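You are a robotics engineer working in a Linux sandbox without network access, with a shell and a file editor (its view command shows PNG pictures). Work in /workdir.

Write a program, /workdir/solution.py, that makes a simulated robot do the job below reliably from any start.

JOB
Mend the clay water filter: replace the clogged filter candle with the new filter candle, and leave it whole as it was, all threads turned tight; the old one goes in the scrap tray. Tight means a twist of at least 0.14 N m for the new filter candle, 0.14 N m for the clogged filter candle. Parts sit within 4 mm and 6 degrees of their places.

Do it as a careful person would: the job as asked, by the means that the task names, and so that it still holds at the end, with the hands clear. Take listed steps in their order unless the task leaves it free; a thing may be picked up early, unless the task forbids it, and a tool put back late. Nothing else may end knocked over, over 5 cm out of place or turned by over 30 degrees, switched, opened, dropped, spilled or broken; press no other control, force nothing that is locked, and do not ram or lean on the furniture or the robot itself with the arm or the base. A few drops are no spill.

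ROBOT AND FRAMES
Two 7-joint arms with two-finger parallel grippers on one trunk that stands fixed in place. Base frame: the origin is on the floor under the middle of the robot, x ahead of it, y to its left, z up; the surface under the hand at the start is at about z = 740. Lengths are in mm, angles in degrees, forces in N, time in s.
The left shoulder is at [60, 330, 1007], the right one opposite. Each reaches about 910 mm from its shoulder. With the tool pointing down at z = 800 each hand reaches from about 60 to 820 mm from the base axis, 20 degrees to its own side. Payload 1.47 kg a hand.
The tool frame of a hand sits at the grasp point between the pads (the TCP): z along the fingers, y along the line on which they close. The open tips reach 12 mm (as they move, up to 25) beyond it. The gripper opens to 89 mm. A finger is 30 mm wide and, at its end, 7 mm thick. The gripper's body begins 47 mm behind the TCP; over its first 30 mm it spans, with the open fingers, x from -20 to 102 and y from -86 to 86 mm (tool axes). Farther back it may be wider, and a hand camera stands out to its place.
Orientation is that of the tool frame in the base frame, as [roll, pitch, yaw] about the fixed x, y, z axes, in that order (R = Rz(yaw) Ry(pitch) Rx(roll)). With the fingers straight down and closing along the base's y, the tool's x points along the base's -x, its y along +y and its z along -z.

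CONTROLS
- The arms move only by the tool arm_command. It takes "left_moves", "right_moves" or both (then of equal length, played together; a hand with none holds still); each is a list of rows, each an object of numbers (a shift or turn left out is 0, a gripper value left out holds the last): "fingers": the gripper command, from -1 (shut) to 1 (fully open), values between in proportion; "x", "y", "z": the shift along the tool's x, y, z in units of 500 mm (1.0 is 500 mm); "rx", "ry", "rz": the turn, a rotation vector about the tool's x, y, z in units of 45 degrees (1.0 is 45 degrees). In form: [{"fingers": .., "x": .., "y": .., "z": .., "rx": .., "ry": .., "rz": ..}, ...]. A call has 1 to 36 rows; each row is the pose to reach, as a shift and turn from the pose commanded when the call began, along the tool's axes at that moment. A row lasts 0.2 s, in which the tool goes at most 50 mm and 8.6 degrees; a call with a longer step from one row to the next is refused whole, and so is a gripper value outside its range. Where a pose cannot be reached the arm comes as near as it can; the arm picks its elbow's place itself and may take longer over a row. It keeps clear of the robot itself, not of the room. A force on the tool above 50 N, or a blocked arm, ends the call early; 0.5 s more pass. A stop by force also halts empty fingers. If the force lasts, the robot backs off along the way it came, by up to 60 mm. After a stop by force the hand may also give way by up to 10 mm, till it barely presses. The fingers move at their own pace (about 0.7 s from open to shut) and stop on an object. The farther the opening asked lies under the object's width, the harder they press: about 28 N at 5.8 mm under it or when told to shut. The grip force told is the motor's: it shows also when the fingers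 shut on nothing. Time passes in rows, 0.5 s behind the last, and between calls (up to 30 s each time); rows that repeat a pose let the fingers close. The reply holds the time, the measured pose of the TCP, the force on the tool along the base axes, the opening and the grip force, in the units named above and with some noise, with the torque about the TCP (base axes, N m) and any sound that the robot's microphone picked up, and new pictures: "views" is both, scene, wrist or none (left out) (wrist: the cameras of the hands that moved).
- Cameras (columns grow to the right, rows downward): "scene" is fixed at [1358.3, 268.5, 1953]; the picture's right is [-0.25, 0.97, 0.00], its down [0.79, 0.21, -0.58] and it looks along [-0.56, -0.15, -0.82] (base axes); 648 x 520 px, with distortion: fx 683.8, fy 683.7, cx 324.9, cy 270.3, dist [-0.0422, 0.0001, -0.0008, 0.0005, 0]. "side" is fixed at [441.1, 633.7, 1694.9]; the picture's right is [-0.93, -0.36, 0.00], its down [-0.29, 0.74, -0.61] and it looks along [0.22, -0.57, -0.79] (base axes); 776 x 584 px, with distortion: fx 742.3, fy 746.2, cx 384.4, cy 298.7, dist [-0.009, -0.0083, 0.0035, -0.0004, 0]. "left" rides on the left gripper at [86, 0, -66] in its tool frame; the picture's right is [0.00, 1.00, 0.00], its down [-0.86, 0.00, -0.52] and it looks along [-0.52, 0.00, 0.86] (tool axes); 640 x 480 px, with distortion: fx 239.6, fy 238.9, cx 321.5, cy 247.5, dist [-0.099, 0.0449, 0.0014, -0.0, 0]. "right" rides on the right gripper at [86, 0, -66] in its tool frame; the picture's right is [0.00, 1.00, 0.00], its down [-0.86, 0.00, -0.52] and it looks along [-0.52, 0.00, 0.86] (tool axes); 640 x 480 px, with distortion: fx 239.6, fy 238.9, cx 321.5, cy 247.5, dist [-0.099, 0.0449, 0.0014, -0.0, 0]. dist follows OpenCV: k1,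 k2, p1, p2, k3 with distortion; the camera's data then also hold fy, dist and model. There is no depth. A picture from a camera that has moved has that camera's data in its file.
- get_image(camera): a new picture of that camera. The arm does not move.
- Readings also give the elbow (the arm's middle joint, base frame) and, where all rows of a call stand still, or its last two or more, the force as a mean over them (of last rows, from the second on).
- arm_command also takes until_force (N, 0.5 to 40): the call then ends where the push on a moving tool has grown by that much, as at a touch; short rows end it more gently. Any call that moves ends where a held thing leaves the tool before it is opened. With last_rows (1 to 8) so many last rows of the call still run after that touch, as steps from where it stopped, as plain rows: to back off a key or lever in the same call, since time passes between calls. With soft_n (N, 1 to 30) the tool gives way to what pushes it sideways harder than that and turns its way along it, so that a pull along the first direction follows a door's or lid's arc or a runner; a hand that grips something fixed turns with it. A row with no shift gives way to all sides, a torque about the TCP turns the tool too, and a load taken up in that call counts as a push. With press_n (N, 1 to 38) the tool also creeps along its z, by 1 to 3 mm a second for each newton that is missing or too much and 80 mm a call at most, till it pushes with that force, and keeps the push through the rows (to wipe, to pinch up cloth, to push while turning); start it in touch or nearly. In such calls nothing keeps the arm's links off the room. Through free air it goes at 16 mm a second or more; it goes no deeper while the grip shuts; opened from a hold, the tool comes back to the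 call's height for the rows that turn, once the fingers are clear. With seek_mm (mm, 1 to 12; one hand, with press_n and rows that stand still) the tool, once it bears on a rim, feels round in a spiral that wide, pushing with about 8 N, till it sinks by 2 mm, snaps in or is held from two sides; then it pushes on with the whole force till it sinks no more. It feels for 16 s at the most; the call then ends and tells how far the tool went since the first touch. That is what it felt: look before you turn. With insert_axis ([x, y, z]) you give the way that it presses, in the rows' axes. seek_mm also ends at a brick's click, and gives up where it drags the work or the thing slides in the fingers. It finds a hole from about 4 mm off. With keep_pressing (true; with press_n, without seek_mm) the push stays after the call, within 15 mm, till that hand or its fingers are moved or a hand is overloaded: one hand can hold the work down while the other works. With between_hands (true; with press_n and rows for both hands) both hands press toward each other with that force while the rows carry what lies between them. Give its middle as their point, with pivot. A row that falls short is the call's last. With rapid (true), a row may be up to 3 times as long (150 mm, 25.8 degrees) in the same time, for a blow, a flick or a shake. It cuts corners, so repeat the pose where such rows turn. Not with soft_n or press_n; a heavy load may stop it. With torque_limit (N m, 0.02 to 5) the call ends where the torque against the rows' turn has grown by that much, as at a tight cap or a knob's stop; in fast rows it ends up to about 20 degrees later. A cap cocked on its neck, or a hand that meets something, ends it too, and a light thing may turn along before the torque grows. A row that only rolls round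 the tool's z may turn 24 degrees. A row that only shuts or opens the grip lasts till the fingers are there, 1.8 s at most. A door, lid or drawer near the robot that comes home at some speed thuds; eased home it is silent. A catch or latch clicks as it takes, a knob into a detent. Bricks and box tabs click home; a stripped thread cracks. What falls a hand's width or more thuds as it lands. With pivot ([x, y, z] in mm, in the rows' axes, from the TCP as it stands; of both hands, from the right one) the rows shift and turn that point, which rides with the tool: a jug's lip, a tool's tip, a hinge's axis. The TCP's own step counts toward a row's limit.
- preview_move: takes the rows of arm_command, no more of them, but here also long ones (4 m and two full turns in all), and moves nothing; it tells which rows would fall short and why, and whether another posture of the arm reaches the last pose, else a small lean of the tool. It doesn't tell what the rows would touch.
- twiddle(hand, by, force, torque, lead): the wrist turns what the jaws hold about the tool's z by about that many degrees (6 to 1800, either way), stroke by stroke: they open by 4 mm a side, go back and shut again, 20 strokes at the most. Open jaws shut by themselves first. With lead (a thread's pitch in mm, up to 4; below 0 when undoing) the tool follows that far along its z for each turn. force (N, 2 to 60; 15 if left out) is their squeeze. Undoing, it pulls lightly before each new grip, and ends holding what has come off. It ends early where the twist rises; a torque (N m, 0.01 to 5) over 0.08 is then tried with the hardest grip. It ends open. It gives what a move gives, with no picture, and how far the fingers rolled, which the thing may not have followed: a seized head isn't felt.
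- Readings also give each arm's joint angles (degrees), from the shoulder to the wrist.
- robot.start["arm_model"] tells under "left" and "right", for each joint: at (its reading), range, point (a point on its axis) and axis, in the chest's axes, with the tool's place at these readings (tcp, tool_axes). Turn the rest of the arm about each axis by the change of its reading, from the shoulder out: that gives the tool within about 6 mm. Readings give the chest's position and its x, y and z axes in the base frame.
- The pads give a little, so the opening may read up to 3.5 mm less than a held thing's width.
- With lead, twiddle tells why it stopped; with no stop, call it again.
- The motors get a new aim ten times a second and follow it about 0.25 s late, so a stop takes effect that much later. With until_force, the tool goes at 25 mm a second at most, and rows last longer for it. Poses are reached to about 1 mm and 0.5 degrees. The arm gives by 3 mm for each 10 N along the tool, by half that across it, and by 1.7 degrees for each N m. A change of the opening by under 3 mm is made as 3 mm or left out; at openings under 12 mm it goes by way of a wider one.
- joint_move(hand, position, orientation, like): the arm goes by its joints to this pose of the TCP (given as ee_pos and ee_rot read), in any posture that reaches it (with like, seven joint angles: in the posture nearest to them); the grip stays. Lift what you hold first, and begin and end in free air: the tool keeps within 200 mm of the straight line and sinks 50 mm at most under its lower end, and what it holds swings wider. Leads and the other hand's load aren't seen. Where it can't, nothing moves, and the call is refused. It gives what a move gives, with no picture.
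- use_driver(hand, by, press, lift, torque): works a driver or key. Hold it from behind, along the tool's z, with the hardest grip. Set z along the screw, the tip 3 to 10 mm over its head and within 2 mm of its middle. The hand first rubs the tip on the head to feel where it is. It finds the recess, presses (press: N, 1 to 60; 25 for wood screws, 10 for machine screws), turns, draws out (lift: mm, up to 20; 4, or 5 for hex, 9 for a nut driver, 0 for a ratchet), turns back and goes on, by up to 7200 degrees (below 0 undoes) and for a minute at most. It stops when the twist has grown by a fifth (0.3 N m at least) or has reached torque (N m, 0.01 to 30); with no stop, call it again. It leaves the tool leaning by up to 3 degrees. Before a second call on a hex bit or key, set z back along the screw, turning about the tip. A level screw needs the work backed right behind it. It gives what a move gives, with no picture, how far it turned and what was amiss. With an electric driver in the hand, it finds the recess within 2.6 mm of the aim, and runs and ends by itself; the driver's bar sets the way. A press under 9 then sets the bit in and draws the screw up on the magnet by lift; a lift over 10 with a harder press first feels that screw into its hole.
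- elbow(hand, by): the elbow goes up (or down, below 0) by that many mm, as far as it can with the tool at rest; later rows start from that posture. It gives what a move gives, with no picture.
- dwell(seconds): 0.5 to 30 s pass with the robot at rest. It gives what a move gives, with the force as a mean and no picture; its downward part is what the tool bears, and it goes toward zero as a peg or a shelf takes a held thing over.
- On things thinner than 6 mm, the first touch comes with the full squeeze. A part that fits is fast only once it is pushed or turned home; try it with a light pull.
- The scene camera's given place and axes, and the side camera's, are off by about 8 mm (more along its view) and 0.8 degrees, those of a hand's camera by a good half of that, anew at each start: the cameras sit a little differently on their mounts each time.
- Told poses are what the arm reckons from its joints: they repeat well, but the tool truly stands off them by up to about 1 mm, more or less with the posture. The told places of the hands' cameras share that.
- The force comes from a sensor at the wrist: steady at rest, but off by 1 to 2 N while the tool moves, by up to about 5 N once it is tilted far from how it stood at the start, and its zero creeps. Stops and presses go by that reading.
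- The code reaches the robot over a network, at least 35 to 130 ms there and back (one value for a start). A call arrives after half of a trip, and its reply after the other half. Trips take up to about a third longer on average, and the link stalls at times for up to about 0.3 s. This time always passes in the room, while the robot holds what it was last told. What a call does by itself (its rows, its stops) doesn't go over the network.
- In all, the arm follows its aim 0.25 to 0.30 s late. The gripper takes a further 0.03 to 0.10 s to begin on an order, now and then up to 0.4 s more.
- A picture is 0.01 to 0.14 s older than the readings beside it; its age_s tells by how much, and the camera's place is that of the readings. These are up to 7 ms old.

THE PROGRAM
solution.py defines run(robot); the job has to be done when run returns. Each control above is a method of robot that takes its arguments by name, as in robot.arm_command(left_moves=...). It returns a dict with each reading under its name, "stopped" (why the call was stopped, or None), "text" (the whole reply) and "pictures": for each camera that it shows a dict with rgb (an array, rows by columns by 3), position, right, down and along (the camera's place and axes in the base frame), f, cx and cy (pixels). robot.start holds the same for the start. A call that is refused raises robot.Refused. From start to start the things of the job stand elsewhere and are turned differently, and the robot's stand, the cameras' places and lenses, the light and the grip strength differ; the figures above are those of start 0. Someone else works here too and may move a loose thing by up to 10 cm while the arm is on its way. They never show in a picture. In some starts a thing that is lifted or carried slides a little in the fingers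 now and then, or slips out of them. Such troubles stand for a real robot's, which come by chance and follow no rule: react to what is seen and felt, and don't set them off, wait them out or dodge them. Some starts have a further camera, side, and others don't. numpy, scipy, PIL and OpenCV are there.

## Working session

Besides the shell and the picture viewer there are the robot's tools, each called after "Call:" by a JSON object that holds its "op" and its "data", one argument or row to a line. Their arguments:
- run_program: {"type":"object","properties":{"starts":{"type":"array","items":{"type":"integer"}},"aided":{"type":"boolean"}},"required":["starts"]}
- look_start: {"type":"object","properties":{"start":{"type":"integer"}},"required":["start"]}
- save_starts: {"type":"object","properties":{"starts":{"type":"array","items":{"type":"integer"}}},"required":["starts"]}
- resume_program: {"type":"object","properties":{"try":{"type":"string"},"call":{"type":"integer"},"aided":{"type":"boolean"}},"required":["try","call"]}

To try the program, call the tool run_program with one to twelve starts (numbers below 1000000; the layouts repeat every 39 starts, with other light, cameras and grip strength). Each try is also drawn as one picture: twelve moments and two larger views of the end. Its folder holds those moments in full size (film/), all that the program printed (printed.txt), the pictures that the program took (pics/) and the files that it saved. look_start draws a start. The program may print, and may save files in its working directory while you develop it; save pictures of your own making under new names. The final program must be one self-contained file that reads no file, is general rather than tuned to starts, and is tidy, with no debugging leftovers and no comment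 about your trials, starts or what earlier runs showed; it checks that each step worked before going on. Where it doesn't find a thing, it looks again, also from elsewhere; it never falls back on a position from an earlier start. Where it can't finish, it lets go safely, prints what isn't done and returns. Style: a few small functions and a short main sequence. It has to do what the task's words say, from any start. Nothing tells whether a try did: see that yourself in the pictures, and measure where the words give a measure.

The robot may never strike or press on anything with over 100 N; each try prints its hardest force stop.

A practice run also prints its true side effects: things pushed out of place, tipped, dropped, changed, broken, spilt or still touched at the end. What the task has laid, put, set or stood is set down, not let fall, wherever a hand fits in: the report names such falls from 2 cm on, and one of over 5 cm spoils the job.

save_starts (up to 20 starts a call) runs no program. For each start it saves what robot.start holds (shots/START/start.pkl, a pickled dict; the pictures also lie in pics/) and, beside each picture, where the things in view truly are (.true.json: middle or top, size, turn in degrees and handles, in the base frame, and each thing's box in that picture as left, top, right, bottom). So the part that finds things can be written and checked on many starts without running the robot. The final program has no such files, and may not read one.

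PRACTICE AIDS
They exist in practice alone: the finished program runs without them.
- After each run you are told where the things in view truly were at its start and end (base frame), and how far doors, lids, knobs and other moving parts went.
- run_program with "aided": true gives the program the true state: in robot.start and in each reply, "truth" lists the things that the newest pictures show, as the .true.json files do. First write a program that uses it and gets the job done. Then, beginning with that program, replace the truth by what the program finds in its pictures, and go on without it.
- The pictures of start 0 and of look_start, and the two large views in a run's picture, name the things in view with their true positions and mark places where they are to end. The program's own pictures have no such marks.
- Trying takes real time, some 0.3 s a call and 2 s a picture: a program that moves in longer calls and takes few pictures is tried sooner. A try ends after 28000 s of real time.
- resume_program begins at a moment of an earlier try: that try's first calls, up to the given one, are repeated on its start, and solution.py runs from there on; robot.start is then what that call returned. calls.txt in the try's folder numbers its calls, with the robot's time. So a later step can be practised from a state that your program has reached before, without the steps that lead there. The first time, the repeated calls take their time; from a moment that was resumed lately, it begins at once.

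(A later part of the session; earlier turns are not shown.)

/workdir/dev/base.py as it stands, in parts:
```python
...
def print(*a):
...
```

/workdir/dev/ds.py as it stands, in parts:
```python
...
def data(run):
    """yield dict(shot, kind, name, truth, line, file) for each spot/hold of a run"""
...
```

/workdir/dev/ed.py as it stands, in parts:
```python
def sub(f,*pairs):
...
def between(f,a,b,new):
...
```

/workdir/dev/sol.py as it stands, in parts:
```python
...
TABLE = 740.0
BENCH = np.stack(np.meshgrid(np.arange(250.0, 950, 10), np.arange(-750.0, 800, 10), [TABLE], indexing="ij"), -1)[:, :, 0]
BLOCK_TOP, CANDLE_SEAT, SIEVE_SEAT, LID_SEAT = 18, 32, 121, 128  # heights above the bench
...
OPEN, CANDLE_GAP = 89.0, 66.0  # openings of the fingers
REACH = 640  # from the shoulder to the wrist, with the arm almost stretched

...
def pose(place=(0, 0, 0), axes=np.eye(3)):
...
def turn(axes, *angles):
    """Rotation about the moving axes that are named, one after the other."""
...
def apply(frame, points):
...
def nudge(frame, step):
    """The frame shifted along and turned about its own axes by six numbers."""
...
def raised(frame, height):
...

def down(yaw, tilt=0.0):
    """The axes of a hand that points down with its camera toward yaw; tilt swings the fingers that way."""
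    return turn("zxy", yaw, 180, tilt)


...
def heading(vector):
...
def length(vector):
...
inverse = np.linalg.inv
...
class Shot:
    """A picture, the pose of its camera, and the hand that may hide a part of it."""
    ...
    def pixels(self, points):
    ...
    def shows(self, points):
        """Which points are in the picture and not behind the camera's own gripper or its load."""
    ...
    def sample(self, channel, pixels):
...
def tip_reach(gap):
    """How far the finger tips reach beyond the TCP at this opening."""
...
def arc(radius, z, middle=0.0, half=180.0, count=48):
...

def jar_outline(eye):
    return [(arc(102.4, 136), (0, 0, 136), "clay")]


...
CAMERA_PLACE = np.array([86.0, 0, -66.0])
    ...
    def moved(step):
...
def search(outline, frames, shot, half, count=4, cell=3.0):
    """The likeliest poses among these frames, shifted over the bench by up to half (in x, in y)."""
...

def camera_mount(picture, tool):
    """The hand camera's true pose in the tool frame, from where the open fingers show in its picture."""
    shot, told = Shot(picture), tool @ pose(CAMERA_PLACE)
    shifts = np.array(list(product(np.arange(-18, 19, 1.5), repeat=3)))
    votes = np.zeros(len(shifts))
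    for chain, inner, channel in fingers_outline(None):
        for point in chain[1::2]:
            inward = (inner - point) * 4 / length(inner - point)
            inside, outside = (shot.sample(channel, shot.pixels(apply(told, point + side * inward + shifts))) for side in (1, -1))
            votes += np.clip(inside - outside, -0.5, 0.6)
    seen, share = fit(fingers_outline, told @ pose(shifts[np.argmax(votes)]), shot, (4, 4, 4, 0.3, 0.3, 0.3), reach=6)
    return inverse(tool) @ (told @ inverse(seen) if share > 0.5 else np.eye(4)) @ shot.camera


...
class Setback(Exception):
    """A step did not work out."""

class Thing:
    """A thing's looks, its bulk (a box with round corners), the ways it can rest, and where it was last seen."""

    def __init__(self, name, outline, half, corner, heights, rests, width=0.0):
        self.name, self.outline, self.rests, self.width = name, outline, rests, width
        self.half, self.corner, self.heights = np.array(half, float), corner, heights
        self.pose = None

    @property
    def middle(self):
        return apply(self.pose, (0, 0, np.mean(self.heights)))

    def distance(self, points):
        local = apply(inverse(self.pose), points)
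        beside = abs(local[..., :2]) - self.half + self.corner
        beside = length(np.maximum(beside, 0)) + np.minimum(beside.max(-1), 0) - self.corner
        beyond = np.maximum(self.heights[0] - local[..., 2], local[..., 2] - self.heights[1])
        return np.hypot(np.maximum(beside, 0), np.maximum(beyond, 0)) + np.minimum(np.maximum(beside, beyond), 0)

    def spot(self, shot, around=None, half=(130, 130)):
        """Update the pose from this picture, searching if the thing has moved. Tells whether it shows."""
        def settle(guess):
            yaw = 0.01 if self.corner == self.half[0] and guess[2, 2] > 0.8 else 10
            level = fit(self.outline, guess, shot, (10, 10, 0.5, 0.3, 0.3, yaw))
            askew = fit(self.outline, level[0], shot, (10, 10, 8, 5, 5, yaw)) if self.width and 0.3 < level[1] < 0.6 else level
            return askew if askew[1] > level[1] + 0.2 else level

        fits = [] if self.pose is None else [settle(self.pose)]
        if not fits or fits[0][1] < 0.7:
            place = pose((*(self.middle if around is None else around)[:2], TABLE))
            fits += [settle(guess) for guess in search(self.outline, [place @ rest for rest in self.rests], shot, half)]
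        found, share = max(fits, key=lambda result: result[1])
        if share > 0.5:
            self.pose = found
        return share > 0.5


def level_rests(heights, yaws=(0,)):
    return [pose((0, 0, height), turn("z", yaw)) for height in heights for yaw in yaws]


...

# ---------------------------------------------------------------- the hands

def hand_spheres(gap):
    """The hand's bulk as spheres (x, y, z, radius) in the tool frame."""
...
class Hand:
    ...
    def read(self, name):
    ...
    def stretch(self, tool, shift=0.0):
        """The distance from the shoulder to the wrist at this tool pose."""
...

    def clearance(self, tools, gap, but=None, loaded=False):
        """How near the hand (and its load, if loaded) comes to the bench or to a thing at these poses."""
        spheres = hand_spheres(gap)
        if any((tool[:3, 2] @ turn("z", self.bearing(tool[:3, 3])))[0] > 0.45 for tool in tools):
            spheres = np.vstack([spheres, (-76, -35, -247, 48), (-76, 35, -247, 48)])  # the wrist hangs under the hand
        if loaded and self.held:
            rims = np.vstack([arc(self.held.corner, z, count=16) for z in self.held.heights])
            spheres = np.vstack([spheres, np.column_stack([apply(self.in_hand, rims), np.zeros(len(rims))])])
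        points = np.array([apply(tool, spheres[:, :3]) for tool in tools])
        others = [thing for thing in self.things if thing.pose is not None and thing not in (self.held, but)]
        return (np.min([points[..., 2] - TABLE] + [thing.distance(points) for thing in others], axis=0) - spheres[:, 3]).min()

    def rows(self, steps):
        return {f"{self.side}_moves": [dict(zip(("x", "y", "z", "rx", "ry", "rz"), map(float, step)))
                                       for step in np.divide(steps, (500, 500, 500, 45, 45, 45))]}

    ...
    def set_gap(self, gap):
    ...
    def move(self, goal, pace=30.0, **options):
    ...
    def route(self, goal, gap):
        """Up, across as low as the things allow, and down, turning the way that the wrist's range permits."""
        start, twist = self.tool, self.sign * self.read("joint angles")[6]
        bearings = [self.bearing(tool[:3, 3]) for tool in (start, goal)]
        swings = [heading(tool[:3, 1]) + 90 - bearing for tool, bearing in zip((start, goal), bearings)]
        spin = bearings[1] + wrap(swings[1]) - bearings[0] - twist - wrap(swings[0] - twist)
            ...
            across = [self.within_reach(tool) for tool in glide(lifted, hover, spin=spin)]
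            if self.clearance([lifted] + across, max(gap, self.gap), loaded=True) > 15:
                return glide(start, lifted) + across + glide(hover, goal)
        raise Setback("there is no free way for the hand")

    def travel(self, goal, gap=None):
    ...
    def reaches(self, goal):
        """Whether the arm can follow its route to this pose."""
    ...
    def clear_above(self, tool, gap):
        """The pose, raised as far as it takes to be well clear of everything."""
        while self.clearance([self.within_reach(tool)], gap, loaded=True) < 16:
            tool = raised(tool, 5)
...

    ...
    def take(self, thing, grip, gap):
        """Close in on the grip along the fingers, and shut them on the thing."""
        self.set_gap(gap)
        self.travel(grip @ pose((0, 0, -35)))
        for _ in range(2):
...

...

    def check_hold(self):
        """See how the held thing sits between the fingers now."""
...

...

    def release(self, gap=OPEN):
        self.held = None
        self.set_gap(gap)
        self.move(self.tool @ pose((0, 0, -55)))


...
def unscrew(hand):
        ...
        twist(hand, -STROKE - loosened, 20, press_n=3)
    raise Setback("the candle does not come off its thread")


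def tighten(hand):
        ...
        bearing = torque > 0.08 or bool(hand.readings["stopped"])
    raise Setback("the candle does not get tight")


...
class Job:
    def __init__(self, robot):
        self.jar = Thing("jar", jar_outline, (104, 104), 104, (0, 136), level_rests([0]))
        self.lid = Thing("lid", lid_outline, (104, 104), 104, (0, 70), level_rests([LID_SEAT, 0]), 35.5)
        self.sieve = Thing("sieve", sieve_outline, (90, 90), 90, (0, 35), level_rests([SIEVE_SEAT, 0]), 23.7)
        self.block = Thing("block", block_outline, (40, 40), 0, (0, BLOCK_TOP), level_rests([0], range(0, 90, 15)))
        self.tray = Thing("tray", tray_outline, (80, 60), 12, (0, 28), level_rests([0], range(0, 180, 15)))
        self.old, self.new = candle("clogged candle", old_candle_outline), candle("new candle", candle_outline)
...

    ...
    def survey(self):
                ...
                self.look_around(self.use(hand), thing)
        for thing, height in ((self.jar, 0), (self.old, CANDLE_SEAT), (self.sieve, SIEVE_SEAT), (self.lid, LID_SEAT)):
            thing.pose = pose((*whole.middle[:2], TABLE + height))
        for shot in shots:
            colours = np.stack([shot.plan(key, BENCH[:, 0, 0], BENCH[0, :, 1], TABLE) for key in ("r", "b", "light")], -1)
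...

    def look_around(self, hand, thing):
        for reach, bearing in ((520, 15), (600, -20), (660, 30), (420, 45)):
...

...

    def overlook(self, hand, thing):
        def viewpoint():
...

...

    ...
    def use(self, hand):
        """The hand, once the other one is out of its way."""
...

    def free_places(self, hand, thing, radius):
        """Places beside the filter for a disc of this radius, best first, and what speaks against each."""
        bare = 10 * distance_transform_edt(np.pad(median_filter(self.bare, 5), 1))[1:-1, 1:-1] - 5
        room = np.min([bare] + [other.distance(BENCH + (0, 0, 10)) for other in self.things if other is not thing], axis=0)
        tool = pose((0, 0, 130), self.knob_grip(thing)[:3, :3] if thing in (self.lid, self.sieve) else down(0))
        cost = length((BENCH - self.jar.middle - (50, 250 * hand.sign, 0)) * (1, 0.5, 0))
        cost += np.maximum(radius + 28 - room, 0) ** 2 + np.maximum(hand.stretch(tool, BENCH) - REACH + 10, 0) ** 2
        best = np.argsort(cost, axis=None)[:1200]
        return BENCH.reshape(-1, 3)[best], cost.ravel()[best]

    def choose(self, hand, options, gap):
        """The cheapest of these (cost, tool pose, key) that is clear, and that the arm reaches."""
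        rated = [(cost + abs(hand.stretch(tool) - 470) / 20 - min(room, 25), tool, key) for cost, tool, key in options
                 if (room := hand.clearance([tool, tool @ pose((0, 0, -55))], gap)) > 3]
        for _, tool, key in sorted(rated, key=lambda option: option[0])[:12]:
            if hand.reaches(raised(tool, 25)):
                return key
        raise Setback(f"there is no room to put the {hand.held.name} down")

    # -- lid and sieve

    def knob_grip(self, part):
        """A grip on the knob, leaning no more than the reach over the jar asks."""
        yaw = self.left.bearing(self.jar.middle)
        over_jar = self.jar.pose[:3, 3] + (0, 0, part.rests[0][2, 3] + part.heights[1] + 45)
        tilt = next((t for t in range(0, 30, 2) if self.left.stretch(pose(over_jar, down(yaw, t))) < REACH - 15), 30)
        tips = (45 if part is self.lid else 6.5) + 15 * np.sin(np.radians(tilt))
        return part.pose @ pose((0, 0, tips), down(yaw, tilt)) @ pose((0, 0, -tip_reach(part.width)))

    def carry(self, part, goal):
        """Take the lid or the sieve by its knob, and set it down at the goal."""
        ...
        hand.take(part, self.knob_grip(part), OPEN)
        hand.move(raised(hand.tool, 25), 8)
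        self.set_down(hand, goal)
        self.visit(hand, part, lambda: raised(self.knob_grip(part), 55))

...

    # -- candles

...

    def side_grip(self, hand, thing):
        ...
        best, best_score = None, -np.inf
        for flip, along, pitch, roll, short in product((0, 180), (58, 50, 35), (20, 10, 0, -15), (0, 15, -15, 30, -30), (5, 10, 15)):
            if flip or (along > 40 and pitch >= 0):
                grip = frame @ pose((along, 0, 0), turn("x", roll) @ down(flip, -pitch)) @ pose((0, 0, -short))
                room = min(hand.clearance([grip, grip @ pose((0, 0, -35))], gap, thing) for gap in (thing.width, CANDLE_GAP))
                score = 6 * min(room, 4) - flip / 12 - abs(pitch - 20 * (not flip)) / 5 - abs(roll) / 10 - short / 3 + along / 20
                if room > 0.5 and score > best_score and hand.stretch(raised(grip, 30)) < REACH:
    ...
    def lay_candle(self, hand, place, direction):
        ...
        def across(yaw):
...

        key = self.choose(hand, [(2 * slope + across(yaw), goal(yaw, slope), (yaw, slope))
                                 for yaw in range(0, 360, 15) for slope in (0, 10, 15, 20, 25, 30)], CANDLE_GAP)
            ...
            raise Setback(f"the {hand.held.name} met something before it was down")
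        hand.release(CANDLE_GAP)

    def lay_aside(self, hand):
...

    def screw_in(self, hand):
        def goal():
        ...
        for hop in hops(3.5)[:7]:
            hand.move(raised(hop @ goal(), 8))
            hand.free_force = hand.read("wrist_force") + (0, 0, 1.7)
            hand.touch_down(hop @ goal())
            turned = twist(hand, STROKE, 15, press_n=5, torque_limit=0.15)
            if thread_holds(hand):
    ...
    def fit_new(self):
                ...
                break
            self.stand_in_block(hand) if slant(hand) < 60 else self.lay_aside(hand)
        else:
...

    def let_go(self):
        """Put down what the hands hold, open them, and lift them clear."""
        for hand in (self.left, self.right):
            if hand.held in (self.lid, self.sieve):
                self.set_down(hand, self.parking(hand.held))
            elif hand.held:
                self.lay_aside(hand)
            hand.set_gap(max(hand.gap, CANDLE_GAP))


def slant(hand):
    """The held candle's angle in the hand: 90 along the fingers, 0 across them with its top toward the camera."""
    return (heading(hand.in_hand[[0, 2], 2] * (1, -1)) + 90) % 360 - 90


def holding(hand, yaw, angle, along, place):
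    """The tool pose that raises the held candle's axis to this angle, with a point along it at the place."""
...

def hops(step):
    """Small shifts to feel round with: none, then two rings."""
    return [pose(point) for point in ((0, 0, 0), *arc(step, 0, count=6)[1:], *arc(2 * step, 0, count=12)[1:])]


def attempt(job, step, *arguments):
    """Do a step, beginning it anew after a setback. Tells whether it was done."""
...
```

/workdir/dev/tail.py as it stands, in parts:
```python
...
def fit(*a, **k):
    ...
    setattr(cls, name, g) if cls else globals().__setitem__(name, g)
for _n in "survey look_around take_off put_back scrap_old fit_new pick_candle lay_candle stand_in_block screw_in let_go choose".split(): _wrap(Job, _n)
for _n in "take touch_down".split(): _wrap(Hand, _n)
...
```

View /workdir/dev/z.png

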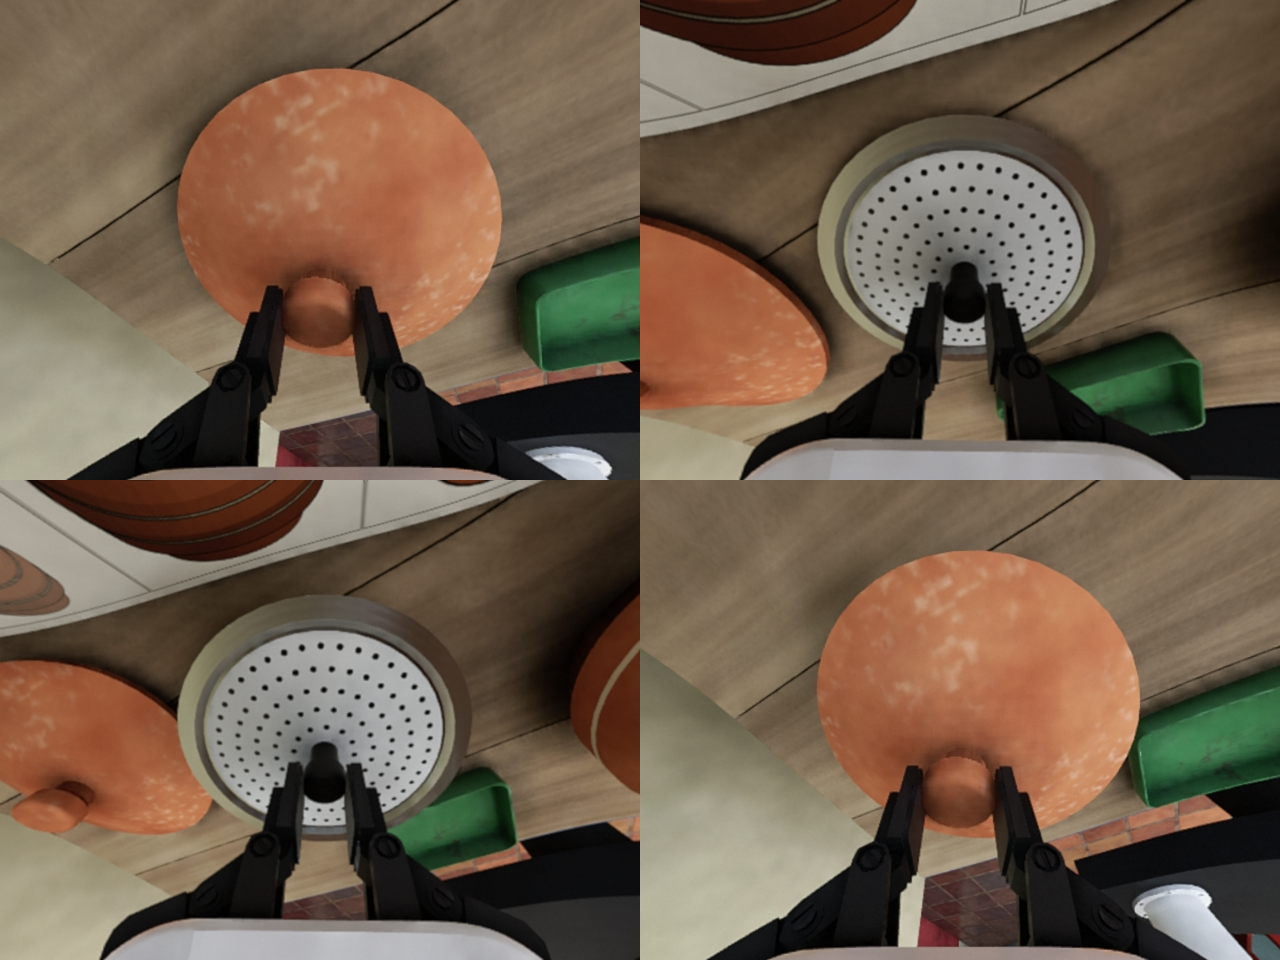

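```bash
cd /workdir/dev; cat > t16.py <<'E'
import re,glob,numpy as np,collections
R=collections.defaultdict(list)
for f in sorted(glob.glob('../runs/010*/log.txt')):
    k=collections.Counter()
    for l in open(f):
        m=re.match(r'\s+hold (.*?) \[(.*?)\] change \[(.*?)\] \[(.*?)\] tilt (\S+) T\[(.*?)\] y\S+ t(\S+)',l)
        if m:
            k[m[1]]+=1
            sh=eval(m[2]); e=np.array(m[4].split(),float)-np.array(m[6].split(','),float)
            R[m[1],k[m[1]]].append(f"{sh[0]:.2f}/{np.linalg.norm(e):.0f}")
for k,v in R.items(): print(k,' '.join(v))
E
python3 t16.py; grep -h "H,D" ../runs/011*/printed.txt; cat mock.py | head -120
```

```text
('lid', 1) 0.57/4 1.00/3 0.56/3 0.93/1 1.00/2 0.93/2 1.00/2 1.00/3 0.93/2 0.95/2 1.00/2 1.00/2
('sieve', 1) 0.77/1 0.76/2 0.90/1 0.67/2 0.68/2 0.72/2 0.75/1 0.70/1 0.72/1 0.90/1 0.67/2 0.67/2
('clogged candle', 1) 0.80/1 0.89/1 0.84/0 0.82/1 0.91/1 0.86/2 0.89/2 0.93/2 0.33/5 0.83/1 0.89/1 0.83/1
('new candle', 1) 0.83/1 0.70/1 0.70/1 0.91/1 0.78/1 0.57/1 0.70/1 0.72/1 1.00/1 0.72/1 0.74/1 0.70/1
('new candle', 2) 0.50/1 0.72/1 0.50/2 0.57/1 0.50/1 0.52/2 0.65/2 0.59/3 0.74/0 0.50/1 0.57/2 0.70/1
('new candle', 3) 0.83/1 0.87/1 0.96/1 0.89/1 0.87/1 0.93/1 0.91/1 0.91/1 0.89/1 0.93/1 0.91/1
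('new candle', 4) 0.87/1 0.93/0 0.91/1 0.89/1 0.91/1 0.91/0 0.96/1 0.96/0 0.89/1 0.93/1 0.91/1
('sieve', 2) 0.95/1 0.53/5 1.00/1 0.82/2 0.98/1 0.95/2 0.93/1 1.00/2 0.96/1 1.00/2 0.95/2
('lid', 2) 0.88/2 0.98/2 0.95/1 0.88/2 0.97/2 0.50/6 0.97/2 0.98/2 0.90/2 0.14/22 0.93/2
('lid', 3) 0.10/22
('lid', 4) 0.47/4
H,D 6 118 offset 123 (844.0, 68)
H,D 6 140 offset 135 (842.0, 63)
H,D 47 165 offset 161 (838.0, 54)
H,D 47 190 offset 187 (830.0, 44)
H,D 6 165 offset 188 (829.0, 43)
H,D 6 190 offset 166 (837.0, 53)
H,D 25 118 offset 129 (845.0, 65)
H,D 25 140 offset 139 (842.0, 61)
H,D 25 165 offset 270 (775.0, 180)
H,D 25 190 offset 185 (830.0, 44)
H,D 47 118 offset 262 (778.0, 147)
H,D 47 140 offset 142 (842.0, 60)
import pickle,time,sys
import sol
from sol import *
from geo import truth
np.set_printoptions(precision=1,suppress=True,linewidth=170)
V=len(sys.argv)>1
class Fake:
    class Refused(Exception): pass
    def __init__(s,n):
        s.start=pickle.load(open(f'/workdir/shots/{n}/start.pkl','rb')); s.r=dict(s.start); s.t=0; s.calls=0; s.pics=0; s.ang=1080; s.j7=0
    def get_image(s,camera): s.pics+=1; return s.r
    def preview_move(s,**k): return {}
    def arm_command(s,**k):
        side='left' if 'left_moves' in k else 'right'; rows=k[side+'_moves']; h=getattr(JOB,side); T0=T=h.tool; r=s.r
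        assert 1<=len(rows)<=36,len(rows)
        s.t+=0.5; s.calls+=1; q=list(r[side+'_joint angles'])
        for row in rows:
            st=np.array([row[a] for a in('x','y','z','rx','ry','rz')])*(500,500,500,45,45,45); N=nudge(T0,st); d=offset(T,N)
            pure=length(d[:5])<1e-6
            assert length(d[:3])<=50 and length(d[3:])<=(24 if pure else 8.6),d
            s.t+=max(0.2,length(d[:3])/25*('until_force' in k)); T=N
            if pure and h.held and 'press_n' in k:
                s.ang+=d[5]
                if 'torque_limit' in k and s.ang>1062: break
            if 'fingers' in row:
                g=(row['fingers']+1)/2*89; s.t+=.7*(len(rows)==1)
                if g<1: g=min((t for t in JOB.things if t.width),key=lambda t:length(apply(t.pose,(0,0,t.heights[1]-10))-T[:3,3])-(t is JOB.new)*5).width
                r[side+'_finger_gap']=g
            rho=heading(T[:3,1])+90-h.bearing(T[:3,3]); q[6]+=h.sign*wrap(rho-h.sign*q[6]); s.j7=max(s.j7,abs(q[6]))
        r[side+'_joint angles']=q; r[side+'_ee_pos']=T[:3,3]; r[side+'_ee_rot']=Rotation.from_matrix(T[:3,:3]).as_euler('xyz',degrees=True)
        r[side+'_moment']=[0,0,0.03+max(s.ang-1052,0)*0.009]; r['stopped']=None
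        if V: print(f'{s.t:.0f}',side[0],len(rows),T[:3,3],'yaw',round(heading(T[:3,1])+90),'tilt',round(np.degrees(np.arccos(min(1,-T[2,2])))),'q7',round(q[6]),r[side+'_finger_gap'],h.held and h.held.name,round(h.stretch(T)))
        return r
init=Job.__init__; sv=Job.survey; spot=Thing.spot; shot=Hand.look; rel=Hand.release
def i2(s,r):
    global JOB; init(s,r); JOB=s
def sv2(s):
    Thing.spot=spot; Hand.look=shot; sv(s); Thing.spot=lambda *a:True; Hand.look=lambda h:h.robot.get_image(h.side)
    j=truth(N)['clay lid']['centre']
    for t in(s.jar,s.lid,s.sieve,s.old): t.pose[:2,3]=j[:2]
def td(h,goal): h.move(goal,2.5,until_force=3); return 0.
def rel2(h,*a):
    t=h.held; INFO.append(f'{h.side[0]}:{t.name[:3]} y{heading(h.tool[:3,1])+90:.0f} t{np.degrees(np.arccos(min(1,-h.tool[2,2]))):.0f} s{h.stretch(h.tool):.0f}') if t.corner<30 else 0
    rel(h,*a)
    if t is JOB.old: t.pose=pose(t.middle*(1,1,0)+(0,0,770),turn('zy',heading(t.pose[:3,2]),91.4))@pose((0,0,-37))
def th(h):
    h.play([np.zeros(6)]*2)
    if h.robot.ang<=0: h.robot.ang=0; return False
    return True
Job.__init__=i2; Job.survey=sv2; Hand.touch_down=td; Hand.check_hold=lambda h:h.look(); Hand.release=rel2; sol.thread_holds=th
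for N in ([int(sys.argv[1])] if V else [n for n in range(39) if n!=37]):
    INFO=[]; f=Fake(N); print(N,end=' '); run(f); print('    ',round(f.t),f.calls,f.pics,'j7',round(f.j7),INFO)
```

```bash
cd /workdir/dev; mkdir -p v1; cp p1_vision.py p2_motion.py p3_job.py v1/; cat ed.py; grep -h -B0 "^< touch_down" ../runs/010*/log.txt | awk '{printf "%.0f ", $3} NR%7==0{print ""}'; grep -c "" ../runs/010_start4/log.txt; grep "^[<>!]" ../runs/010_start4/log.txt | cut -c1-60 | tr '\n' ';'
```

```text
def sub(f,*pairs):
    s=open('/workdir/dev/'+f).read()
    for a,b in pairs:
        assert s.count(a)==1,(a,s.count(a))
        s=s.replace(a,b)
    open('/workdir/dev/'+f,'w').write(s)
def between(f,a,b,new):
    s=open('/workdir/dev/'+f).read()
    assert s.count(a)==1,(a,s.count(a))
    i=s.index(a); j=s.index(b,i) if b else len(s)
    open('/workdir/dev/'+f,'w').write(s[:i]+new+s[j:])
4 0 -1 0 3 0 -1 
0 1 0 0 0 1 0 
-1 0 -2 0 -1 0 1 
0 0 0 5 0 1 0 
3 0 -0 0 -1 0 3 
0 1 0 -0 0 1 0 
-1 0 -2 0 -1 0 2 
0 1 0 -0 0 0 0 
-1 0 -1 0 -1 0 -1 
0 2 0 -0 0 1 0 
-1 0 -2 0 0 0 2 
0 1 0 -1 0 10 0 
0 0 -1 0 1 0 2 
0 1 0 -0 0 0 0 
-0 0 -1 0 -0 0 3 
0 1 0 -0 0 0 0 
-0 0 5 0 2 0 0 
0 -1 0 -1 0 1 0 
-1 0 1 0 -0 0 0 
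0 -1 0 -2 0 -0 0 
2 0 1 0 -1 0 22 
0 21 0 4 0 -0 0 
-1 0 1 0 -1 0 1 
0 -1 0 0 281
> survey;> take_off lid;> take lid;> touch_down;< touch_down 0.1721647228123402;> take_off sieve;> take sieve;> touch_down;< touch_down -0.6073309834798692;> scrap_old;> pick_candle clogged candle;> take clogged candle;> unscrew;> thread_holds;< thread_holds True;> thread_holds;< thread_holds True;> thread_holds;< thread_holds True;> thread_holds;< thread_holds True;> thread_holds;< thread_holds False;> lay_candle;> choose;< choose (60, 20);> touch_down;< touch_down 0.7386472498207013;> fit_new;> pick_candle new candle;> take new candle;> stand_in_block;> choose;< choose 100;> touch_down;< touch_down 1.8715464665650643;> pick_candle new candle;> take new candle;> screw_in;> touch_down;< touch_down 1.4267610242610544;> thread_holds;< thread_holds True;> tighten;< tighten 771.3999999999999;< screw_in 1071.6;> put_back sieve;> take sieve;> touch_down;< touch_down -0.08852919151661354;> put_back lid;> take lid;> touch_down;< touch_down 0.3069044239698542;
```

```bash
cd /workdir/dev; cat > ch1.py <<'E'
from ed import *
# ---- vision
between('p1_vision.py','def camera_mount(picture, tool):',None,'''def best_shift(outline, frame, shot, shifts):
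    """The frame, moved by that one of the shifts at which the picture steps most clearly across the outline."""
    votes = np.zeros(len(shifts))
    for chain, inner, channel in outline(apply(inverse(frame), shot.camera[:3, 3])):
        for point in chain[1::2]:
            inward = (inner - point) * 4 / length(inner - point)
            inside, outside = (shot.sample(channel, shot.pixels(apply(frame, point + side * inward) + shifts)) for side in (1, -1))
            votes += np.clip(inside - outside, -0.5, 0.6)
    return pose(shifts[np.argmax(votes)]) @ frame


def camera_mount(picture, tool):
    """The hand camera's true pose in the tool frame, from where the open fingers show in its picture."""
    shot, told = Shot(picture), tool @ pose(CAMERA_PLACE)
    guess = best_shift(fingers_outline, told, shot, np.array(list(product(np.arange(-18, 19, 1.5), repeat=3))))
    seen, share = fit(fingers_outline, guess, shot, (4, 4, 4, 0.3, 0.3, 0.3), reach=6)
    return inverse(tool) @ (told @ inverse(seen) if share > 0.5 else np.eye(4)) @ shot.camera
''')
sub('p1_vision.py',('''def down(yaw, tilt=0.0):''','''def backed(tool, distance):
    return tool @ pose((0, 0, -distance))


def down(yaw, tilt=0.0):'''),
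('''def jar_outline(eye):''','''def is_lid(frame, shot):
    """The jar's rim has the lid's outline, but no clay across it."""
    face, rim = (np.median(shot.sample("clay", shot.pixels(apply(frame, arc(radius, 15))))) for radius in (55, 99))
    return face > 0.6 * rim


def jar_outline(eye):'''))
# ---- things
between('p2_motion.py','class Thing:','# ---------------------------------------------------------------- the hands','''class Thing:
    """A thing's looks, its bulk (a box with round corners), how it can lie, and where it was last seen.

    rests are its usual poses on the bench, first the one in the filter; falls are those it may have after a drop.
    width is that of the place where it is gripped; hollow is (wall, floor) for a vessel.
    """

    def __init__(self, name, outline, half, corner, heights, rests, falls=(), width=0.0, hollow=None):
        self.name, self.outline, self.rests, self.falls, self.width = name, outline, rests, falls, width
        self.half, self.corner, self.heights, self.hollow = np.array(half, float), corner, heights, hollow
        self.pose = None

    @property
    def middle(self):
        return apply(self.pose, (0, 0, np.mean(self.heights)))

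    @property
    def tilt(self):
        return np.degrees(np.arccos(np.clip(self.pose[2, 2], -1, 1)))

    @property
    def seated(self):
        return abs(self.pose[2, 3] - TABLE - self.rests[0][2, 3]) < 3 and self.tilt < 3

    def distance(self, points, open_top=False):
        """How far the points are from the thing, below 0 within it. Without open_top, a vessel counts as full."""
        local = apply(inverse(self.pose), points)
        beside = abs(local[..., :2]) - self.half + self.corner
        beside = length(np.maximum(beside, 0)) + np.minimum(beside.max(-1), 0) - self.corner
        beyond = np.maximum(self.heights[0] - local[..., 2], local[..., 2] - self.heights[1])
        if open_top and self.hollow:
            wall, floor = self.hollow
            return np.minimum(corner_distance(abs(beside + wall / 2) - wall / 2, beyond), corner_distance(beside, local[..., 2] - floor))
        return corner_distance(beside, beyond)

    def settle(self, guess, shot):
        """Fit the outline from this guess, at its height and tilt unless it clearly lies otherwise."""
        yaw = 0.01 if self.corner == self.half[0] and guess[2, 2] > 0.99 else 10
        best = fit(self.outline, guess, shot, (10, 10, 0.5, 0.3, 0.3, yaw))
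        if self.falls and best[1] < 0.7:
            askew = fit(self.outline, best[0], shot, (10, 10, 8, 5, 5, yaw))
            best = askew if askew[1] > best[1] + 0.2 else best
        return best if self.outline is not lid_outline or is_lid(best[0], shot) else (guess, 0)

    def spot(self, shot, around=None, half=(130, 130)):
        """Update the pose from this picture, searching if the thing has moved. Tells whether it shows."""
        place = pose((*(self.middle if around is None else around)[:2], TABLE))
        found, share = (None, 0) if self.pose is None else self.settle(self.pose, shot)
        for frames, margin in ((self.rests, 0), (self.falls, 0.1)):
            for guess in search(self.outline, [place @ frame for frame in frames], shot, half) if frames and share < 0.7 else ():
                other, rating = self.settle(guess, shot)
                if rating - margin > share:
                    found, share = other, rating - margin
        if share > 0.5:
            self.pose = found
        return share > 0.5


def corner_distance(beside, beyond):
    return np.hypot(np.maximum(beside, 0), np.maximum(beyond, 0)) + np.minimum(np.maximum(beside, beyond), 0)


def level_rests(heights, yaws=(0,)):
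    return [pose((0, 0, height), turn("z", yaw)) for height in heights for yaw in yaws]


def disc(name, outline, radius, height, seat, width):
    """The lid or the sieve. Dropped, it may lean on something with its edge on the bench, or lie askew on the jar."""
    leans = [(0.93 * radius * np.sin(np.radians(tilt)), tilt) for tilt in range(12, 75, 12)]
    leans += product((seat - 14, seat, seat + 14), (12, 24, 36))
    falls = [pose((0, 0, z), turn("zyz", yaw, tilt, -yaw)) for z, tilt in leans for yaw in range(0, 360, 15 if tilt > 30 else 30)]
    return Thing(name, outline, (radius, radius), radius, (0, height), level_rests((seat, 0)), falls + level_rests([seat + 14]), width)


def candle(name, outline):
    """A candle stands in the jar or in the block, or lies. Dropped, it may lie or lean in the tray or in the jar."""
    def lying(floor, slope):
        lift = 26.2 * np.cos(np.radians(slope)) + 37 * abs(np.sin(np.radians(slope)))
        return [pose((0, 0, floor + lift), turn("zy", yaw, 91.4 - slope)) @ pose((0, 0, -37)) for yaw in range(0, 360, 15)]

    falls = [frame for floor, slope in product((4, CANDLE_SEAT), (-20, 0, 20, 45, 70)) for frame in lying(floor, slope)]
    return Thing(name, outline, (27, 27), 27, (-12, 86), level_rests((CANDLE_SEAT, BLOCK_TOP)) + lying(0, 0), falls, 49.5)


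''')
between('p2_motion.py','    def clearance(self','    def rows(self','''    def clearance(self, tools, gap, working_on=None):
        """How near the hand and its load come to the bench or to a thing at these poses.

        The thing that it is working on does not count, and for that work it may reach into a vessel.
        """
        spheres = hand_spheres(gap)
        if any((tool[:3, 2] @ turn("z", self.bearing(tool[:3, 3])))[0] > 0.45 for tool in tools):
            spheres = np.vstack([spheres, (-76, -35, -247, 48), (-76, 35, -247, 48)])  # the wrist hangs under the hand
        if self.held and not working_on:
            rims = np.vstack([arc(self.held.corner, z, count=16) for z in self.held.heights])
            spheres = np.vstack([spheres, np.column_stack([apply(self.in_hand, rims), np.full(len(rims), SAG)])])
        points = np.array([apply(tool, spheres[:, :3]) for tool in tools])
        gaps = [thing.distance(points, bool(working_on)) for thing in self.things
                if thing.pose is not None and thing not in (self.held, working_on)]
        return (np.min([points[..., 2] - TABLE] + gaps, axis=0) - spheres[:, 3]).min()

''')
sub('p2_motion.py',('max(gap, self.gap), loaded=True) > 15','max(gap, self.gap)) > 15'),('gap, loaded=True) < 16','gap) < 16'),
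 ('self.travel(grip @ pose((0, 0, -35)))','self.travel(backed(grip, 35))'),('self.move(self.tool @ pose((0, 0, -55)))','self.move(backed(self.tool, 55))'))
sub('p1_vision.py',('REACH = 640','SAG = 10  # extra room for a load, which may slide in the fingers\nREACH = 640'))
between('p2_motion.py','    def check_hold(self):','    def release(self','''    def lift(self):
        self.move(raised(self.tool, 25), 8)
        self.check_hold()

    def check_hold(self):
        """See how the held thing sits between the fingers now; it may have slid and tipped."""
        def settle(guess):
            return fit(outline, guess, shot, (4, 0.3, 4, 0.2, 2, 0.2), self.tool, 12)

        shot, outline = self.look(), self.held.outline
        shot.load = None
        fits = [settle(self.tool @ self.in_hand)]
        if fits[0][1] < 0.75:
            slides = np.array(list(product(range(-10, 11, 2), [0], range(-10, 31, 2)))) @ self.tool[:3, :3].T
            tipped = [nudge(self.tool, (0, 0, 0, 0, pitch, 0)) @ self.in_hand for pitch in range(-24, 25, 6)]
            fits += [settle(best_shift(outline, frame, shot, slides)) for frame in tipped]
        found, share = max(fits, key=lambda result: result[1] + 0.15 * (result is fits[0]))
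        if share > 0.45:
            self.held.pose, self.in_hand = found, inverse(self.tool) @ found

    def touch_down(self, goal):
        """Sink to the pose that goal() gives for the present hold, until the load bears. Tells how far above it."""
        self.move(raised(goal(), self.tool[2, 3] - goal()[2, 3]))
        if not self.move(raised(goal(), -10), 2.5, until_force=3.5):
            raise Setback(f"the {self.held.name} found nothing to stand on")
        if self.tool[2, 3] - goal()[2, 3] > 5:
            self.check_hold()
        return self.tool[2, 3] - goal()[2, 3]

    def set_down(self, goal, gap=OPEN):
        """Carry the load to goal(), feel round if it bears too early, and let go."""
        self.travel(self.clear_above(raised(goal(), 25), self.gap))
        self.check_hold()
        for hop in hops(2.2):
            short = self.touch_down(lambda: hop @ goal())
            if short < 5.5:
                return self.release(gap)
            if short > 18:
                break
            self.move(raised(self.tool, 5))
        raise Setback(f"the {self.held.name} met something before it was down")

''')
open('p2_motion.py','a').write('''

def hops(step):
    """Small shifts to feel round with: none, then two rings."""
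    return [pose(point) for point in ((0, 0, 0), *arc(step, 0, count=6)[1:], *arc(2 * step, 0, count=12)[1:])]
''')
between('p3_job.py','def hops(step):','def attempt(','')
sub('p3_job.py',
('level_rests([0]))\n        self.lid','level_rests([0]), hollow=(17, CANDLE_SEAT))\n        self.lid'),
('Thing("lid", lid_outline, (104, 104), 104, (0, 70), level_rests([LID_SEAT, 0]), 35.5)','disc("lid", lid_outline, 104, 70, LID_SEAT, 35.5)'),
('Thing("sieve", sieve_outline, (90, 90), 90, (0, 35), level_rests([SIEVE_SEAT, 0]), 23.7)','disc("sieve", sieve_outline, 90, 35, SIEVE_SEAT, 23.7)'),
('range(0, 180, 15)))','range(0, 180, 15)), hollow=(6, 4))'),
('''    raise Setback("the candle does not come off its thread")''','''    hand.release(CANDLE_GAP)
    raise Setback("the candle does not come off its thread")'''),
('''    raise Setback("the candle does not get tight")''','''    hand.release(CANDLE_GAP)
    raise Setback("the candle does not get tight")'''),
('''        for thing, height in ((self.jar, 0), (self.old, CANDLE_SEAT), (self.sieve, SIEVE_SEAT), (self.lid, LID_SEAT)):
            thing.pose = pose((*whole.middle[:2], TABLE + height))
''','''        for thing in (self.jar, self.old, self.sieve, self.lid):
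            thing.pose = pose((*whole.middle[:2], TABLE)) @ thing.rests[0]
'''))
between('p3_job.py','    def look_around(self','    def overlook(self','''    def sight(self, hand, thing, *where):
        """Look for the thing from here. If it sits in the filter, that also tells where the parts with it are."""
        stack = [part for part in self.things if part.pose is not None and part is not hand.held and part.seated
                 and self.jar.pose is not None and self.jar.distance(part.pose[:3, 3] * (1, 1, 0) + (0, 0, TABLE)) <= 0]
        seen = thing.spot(hand.look(), *where)
        for part in stack if thing in stack and thing.seated else ():
            part.pose = pose((thing.middle - part.middle) * (1, 1, 0)) @ part.pose
        return seen

    def look_around(self, hand, thing):
        for reach, bearing in ((520, 15), (600, -20), (660, 30), (420, 45)):
            yaw = -hand.sign * bearing
            hand.travel(pose(hand.shoulder + turn("z", yaw) @ (reach, 0, 40), down(yaw, 25)))
            if self.sight(hand, thing, hand.tool[:3, 3], (300, 330)):
                return
        raise Setback(f"the {thing.name} is nowhere to be seen")

    def visit(self, hand, thing, viewpoint):
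        """Look at the thing from the pose that viewpoint() gives, until it is seen to stay where it was."""
        for _ in range(4):
            before = thing.pose
            hand.travel(hand.clear_above(viewpoint(), hand.gap if hand.held else OPEN), None if hand.held else OPEN)
            if not self.sight(hand, thing):
                self.look_around(hand, thing)
            elif max(length(apply(thing.pose, (0, 0, z)) - apply(before, (0, 0, z))) for z in thing.heights) < 25:
                return
        raise Setback(f"the {thing.name} does not stay in sight")

''')
between('p3_job.py','    def choose(self','    # -- candles','''    def choose(self, hand, thing, options, gap):
        """The key of the cheapest option (cost, tool pose, key) at which the hand is clear, and that the arm reaches."""
        rated = [(cost + abs(hand.stretch(tool) - 470) / 20 - min(room, 25), tool, key) for cost, tool, key in options
                 if (room := hand.clearance([tool, backed(tool, 55)], gap, thing)) > 3]
        for _, tool, key in sorted(rated, key=lambda option: option[0])[:12]:
            if hand.reaches(raised(tool, 25)):
                return key
        raise Setback(f"the hand has no room to handle the {thing.name}")

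    # -- lid and sieve

    def knob_grip(self, part):
        """A grip on the knob, leaning no more than the reach over the jar asks; on a fallen part, any that fits."""
        def grip(swing, tilt):
            tips = (45 if part is self.lid else 6.5) + 15 * np.sin(np.radians(tilt))
            return backed(part.pose @ pose((0, 0, tips), down(yaw + swing, tilt)), tip_reach(part.width))

        hand, yaw = self.left, self.left.bearing(self.jar.middle)
        over_jar = self.jar.pose[:3, 3] + (0, 0, part.rests[0][2, 3] + part.heights[1] + 45)
        lean = next((t for t in range(0, 30, 2) if hand.stretch(pose(over_jar, down(yaw, t))) < REACH - 15), 30)
        if part.tilt < 8:
            return grip(0, lean)
        grips = [(abs(swing) / 15, grip(swing, tilt)) for swing in range(-150, 181, 30) for tilt in {lean, max(lean, 20)}]
        return self.choose(hand, part, [(cost + 20 * tool[2, 2], tool, tool) for cost, tool in grips], OPEN)

    def fetch(self, part):
        """Take the lid or the sieve by its knob."""
        self.inspect(part)
        self.left.take(part, self.knob_grip(part), OPEN)
        self.left.lift()

    def inspect(self, part):
        self.visit(self.use(self.left), part, lambda: backed(self.knob_grip(part), 55))

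    def level_down(self, place):
        """Set the held lid or sieve down level."""
        def goal():
            tool = inverse(hand.in_hand)
            return pose(place, turn("z", hand.bearing(self.jar.middle) - 90 - heading(tool[:3, 1]))) @ tool

        hand = self.left
        hand.set_down(goal)

    def take_off(self, part):
        self.fetch(part)
        self.put_aside(self.left)
        self.inspect(part)
        if part.pose[2, 3] > TABLE + 20:
            raise Setback(f"the {part.name} is not on the bench")

    def put_back(self, part):
        self.overlook(self.use(self.left), self.jar)
        seat = apply(self.jar.pose, part.rests[0][:3, 3])
        self.fetch(part)
        self.level_down(seat)
        self.inspect(part)
        if not part.seated or length(part.pose[:3, 3] - seat) > 3.5:
            raise Setback(f"the {part.name} does not sit in its place")

''')
between('p3_job.py','    def free_places(self','    def choose(self','''    def free_places(self, hand, thing, radius):
        """Places beside the filter for a disc of this radius, best first, and what speaks against each."""
        bare = 10 * distance_transform_edt(np.pad(median_filter(self.bare, 5), 1))[1:-1, 1:-1] - 5
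        room = np.min([bare] + [other.distance(BENCH + (0, 0, 10)) for other in self.things if other is not thing], axis=0)
        lean = hand.tool[2, 0] if hand.held in (self.lid, self.sieve) else 0
        tool = pose((0, 0, 130), down(hand.bearing(self.jar.middle), np.degrees(np.arcsin(lean))))
        cost = length((BENCH - self.jar.middle - (50, 250 * hand.sign, 0)) * (1, 0.5, 0))
        cost += np.maximum(radius + 28 - room, 0) ** 2 + np.maximum(hand.stretch(tool, BENCH) - REACH + 10, 0) ** 2
        best = np.argsort(cost, axis=None)[:1200]
        return BENCH.reshape(-1, 3)[best], cost.ravel()[best]

    def put_aside(self, hand):
        """Set the hand's load down on a free place; the lid leaves room for the sieve."""
        thing = hand.held
        places, costs = self.free_places(hand, thing, max(thing.corner, 60))
        if thing is self.lid:
            others, further = self.free_places(hand, self.sieve, self.sieve.corner)
            overlap = np.maximum(thing.corner + self.sieve.corner + 28 - length(places[:, None] - others), 0)
            costs = costs + np.min(further + overlap ** 2, axis=1)
        place = places[np.argmin(costs)]
        try:
            if thing in (self.lid, self.sieve):
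                self.level_down(place)
            else:
                self.lay_candle(hand, place, heading(place - self.jar.middle) + 90)
        finally:
            if hand.held:
                self.bare &= length(BENCH - place) > 60

''')
sub('p3_job.py',('lean = hand.tool[2, 0] if hand.held in (self.lid, self.sieve) else 0','lean = -hand.in_hand[0, 2] if hand.held in (self.lid, self.sieve) else 0'),
('(20, 10, 0, -15), (0, 15','(20, 10, 0, -15, 45), (0, 15'),
('grip = frame @ pose((along, 0, 0), turn("x", roll) @ down(flip, -pitch)) @ pose((0, 0, -short))','grip = backed(frame @ pose((along, 0, 0), turn("x", roll) @ down(flip, -pitch)), short)'),
('''                room = min(hand.clearance([grip, grip @ pose((0, 0, -35))], gap, thing) for gap in (thing.width, CANDLE_GAP))
''','''                way = [grip, backed(grip, 35), raised(backed(grip, 35), 40)]
                room = min(hand.clearance(way, gap, thing) for gap in (thing.width, CANDLE_GAP))
'''),
('(58, 50, 35), (20, 10, 0, -15, 45), (0, 15, -15, 30, -30), (5, 10, 15))','(58, 50, 35), (20, 10, 0, -15, 45), (0, 15, -15, 30, -30), (5, 10, 15))'),
('''        hand.move(raised(hand.tool, 25), 8)

    def lay_candle''','''        hand.lift()

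    def lay_candle'''))
between('p3_job.py','        key = self.choose(hand, [(2 * slope','    def screw_in(self','''        key = self.choose(hand, hand.held, [(2 * slope + across(yaw), goal(yaw, slope), (yaw, slope))
                                            for yaw in range(0, 360, 15) for slope in (0, 10, 15, 20, 25, 30)], CANDLE_GAP)
        hand.set_down(lambda: goal(*key), CANDLE_GAP)

    def stand_in_block(self, hand):
        def goal(yaw):
            return holding(hand, yaw, 90, -12, apply(self.block.pose, (0, 0, BLOCK_TOP - 12)))

        self.overlook(hand, self.block)
        hand.check_hold()
        yaw = self.choose(hand, hand.held, [(0, goal(yaw), yaw) for yaw in range(0, 360, 10)], OPEN)
        hand.set_down(lambda: goal(yaw))

''')
sub('p3_job.py',('''            hand.move(raised(hop @ goal(), 8))
            hand.free_force = hand.read("wrist_force") + (0, 0, 1.7)
            hand.touch_down(hop @ goal())
''','''            hand.free_force = hand.read("wrist_force") + (0, 0, 1.7)
            hand.touch_down(lambda: hop @ goal())
'''),('self.stand_in_block(hand) if slant(hand) < 60 else self.lay_aside(hand)','self.stand_in_block(hand) if slant(hand) < 60 else self.put_aside(hand)'))
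between('p3_job.py','    def let_go(self):','def slant(hand)','''    def let_go(self):
        """Put down what the hands hold, on a free place or else right below, and open them."""
        for hand in (self.left, self.right):
            for _ in range(3):
                with suppress(Setback):
                    if hand.held:
                        self.put_aside(hand)
            if hand.held:
                hand.move(raised(hand.tool, TABLE - hand.tool[2, 3]), 5, until_force=3.5)
                hand.release()
            hand.set_gap(max(hand.gap, CANDLE_GAP))


''')
E
python3 ch1.py && sed -i 's/stand_in_block screw_in let_go choose/stand_in_block screw_in let_go put_aside/' tail.py && ./build.sh && cat > t17.py <<'E'
from ds import *
import sol,time
class H(Hand):
    def __init__(s,d,thing,ih): s.d=d; s.held=thing; s.in_hand=ih
    tool=property(lambda s:s.d['tool'])
    def look(s): return s.d['shot']()
mk={'lid':lambda:disc("lid", lid_outline, 104, 70, LID_SEAT, 35.5),'sieve':lambda:disc("sieve", sieve_outline, 90, 35, SIEVE_SEAT, 23.7)}
for run in sorted(glob.glob('../runs/01[02]_*')):
    o=[]
    for d in data(run):
        if d['kind']=='hold' and d['name'] in mk and d['truth'] is not None:
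            th=mk[d['name']](); T=d['tool']; tilt=np.degrees(np.arccos(-T[2,2])); tilt=2*round(tilt/2)
            tips=(45 if d['name']=='lid' else 6.5)+15*np.sin(np.radians(tilt))
            ih=inverse(backed(pose((0,0,tips),down(0,tilt)),tip_reach(th.width))); th.pose=T@ih
            t0=time.time(); h=H(d,th,ih); before=th.middle; h.check_hold()
            o.append(f"{d['name'][0]} {length(before-d['truth']):.0f}>{length(th.middle-d['truth']):.0f} t{th.tilt:.0f}/{d['tilt']:.0f}")
    print(run[8:],' | '.join(o))
E
python3 t17.py
```

```text
1038 sol.py
010_start1 l 7>4 t1/1 | s 1>2 t1/1 | s 2>1 t0/1 | l 1>2 t0/0
010_start10 l 3>3 t0/0 | s 1>1 t0/1 | s 12>6 t12/3 | l 2>2 t0/0
010_start11 l 7>3 t1/1 | s 1>1 t1/0 | s 1>1 t0/0 | l 2>1 t1/1
010_start12 l 2>1 t1/1 | s 1>2 t0/1 | s 2>2 t0/1 | l 2>2 t0/0
010_start13 l 1>2 t0/0 | s 2>2 t0/1 | s 1>1 t1/1 | l 1>1 t0/0
010_start14 l 2>2 t1/0 | s 1>1 t0/0 | s 2>2 t0/1 | l 4>4 t0/3
010_start4 l 2>2 t0/0 | s 1>1 t0/0 | s 0>1 t0/1 | l 3>2 t0/0
010_start5 l 2>3 t0/0 | s 1>1 t0/0 | s 2>2 t0/1 | l 2>2 t0/1
010_start6 l 2>2 t0/0 | s 1>1 t1/1
010_start7 l 2>2 t0/0 | s 1>1 t0/0 | s 5>1 t1/1 | l 3>2 t0/0
010_start8 l 3>2 t0/0 | s 1>2 t1/1 | s 2>2 t1/1 | l 22>2 t0/0 | l 22>2 t0/0 | l 4>4 t0/1
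010_start9 l 2>2 t1/1 | s 6>2 t1/0 | s 2>2 t0/0 | l 2>2 t0/0
012_start0 l 1>1 t1/0 | s 0>0 t0/1
012_start1 l 4>2 t0/0 | s 2>1 t1/0
012_start10 l 5>2 t0/0 | s 1>1 t0/0
012_start11 l 3>2 t0/1 | s 23>2 t0/0 | s 23>2 t0/0
012_start5 l 2>3 t1/1 | s 1>1 t1/1
012_start7 l 11>11 t0/7 | l 12>12 t1/7 | l 11>11 t0/8 | l 11>11 t0/9 | l 11>11 t0/8 | l 11>11 t0/7 | l 11>11 t0/10 | l 11>11 t0/10 | l 11>11 t0/9
012_start8 l 2>2 t0/0 | s 1>1 t0/1
012_start9 l 3>2 t0/0 | s 2>2 t0/1
```

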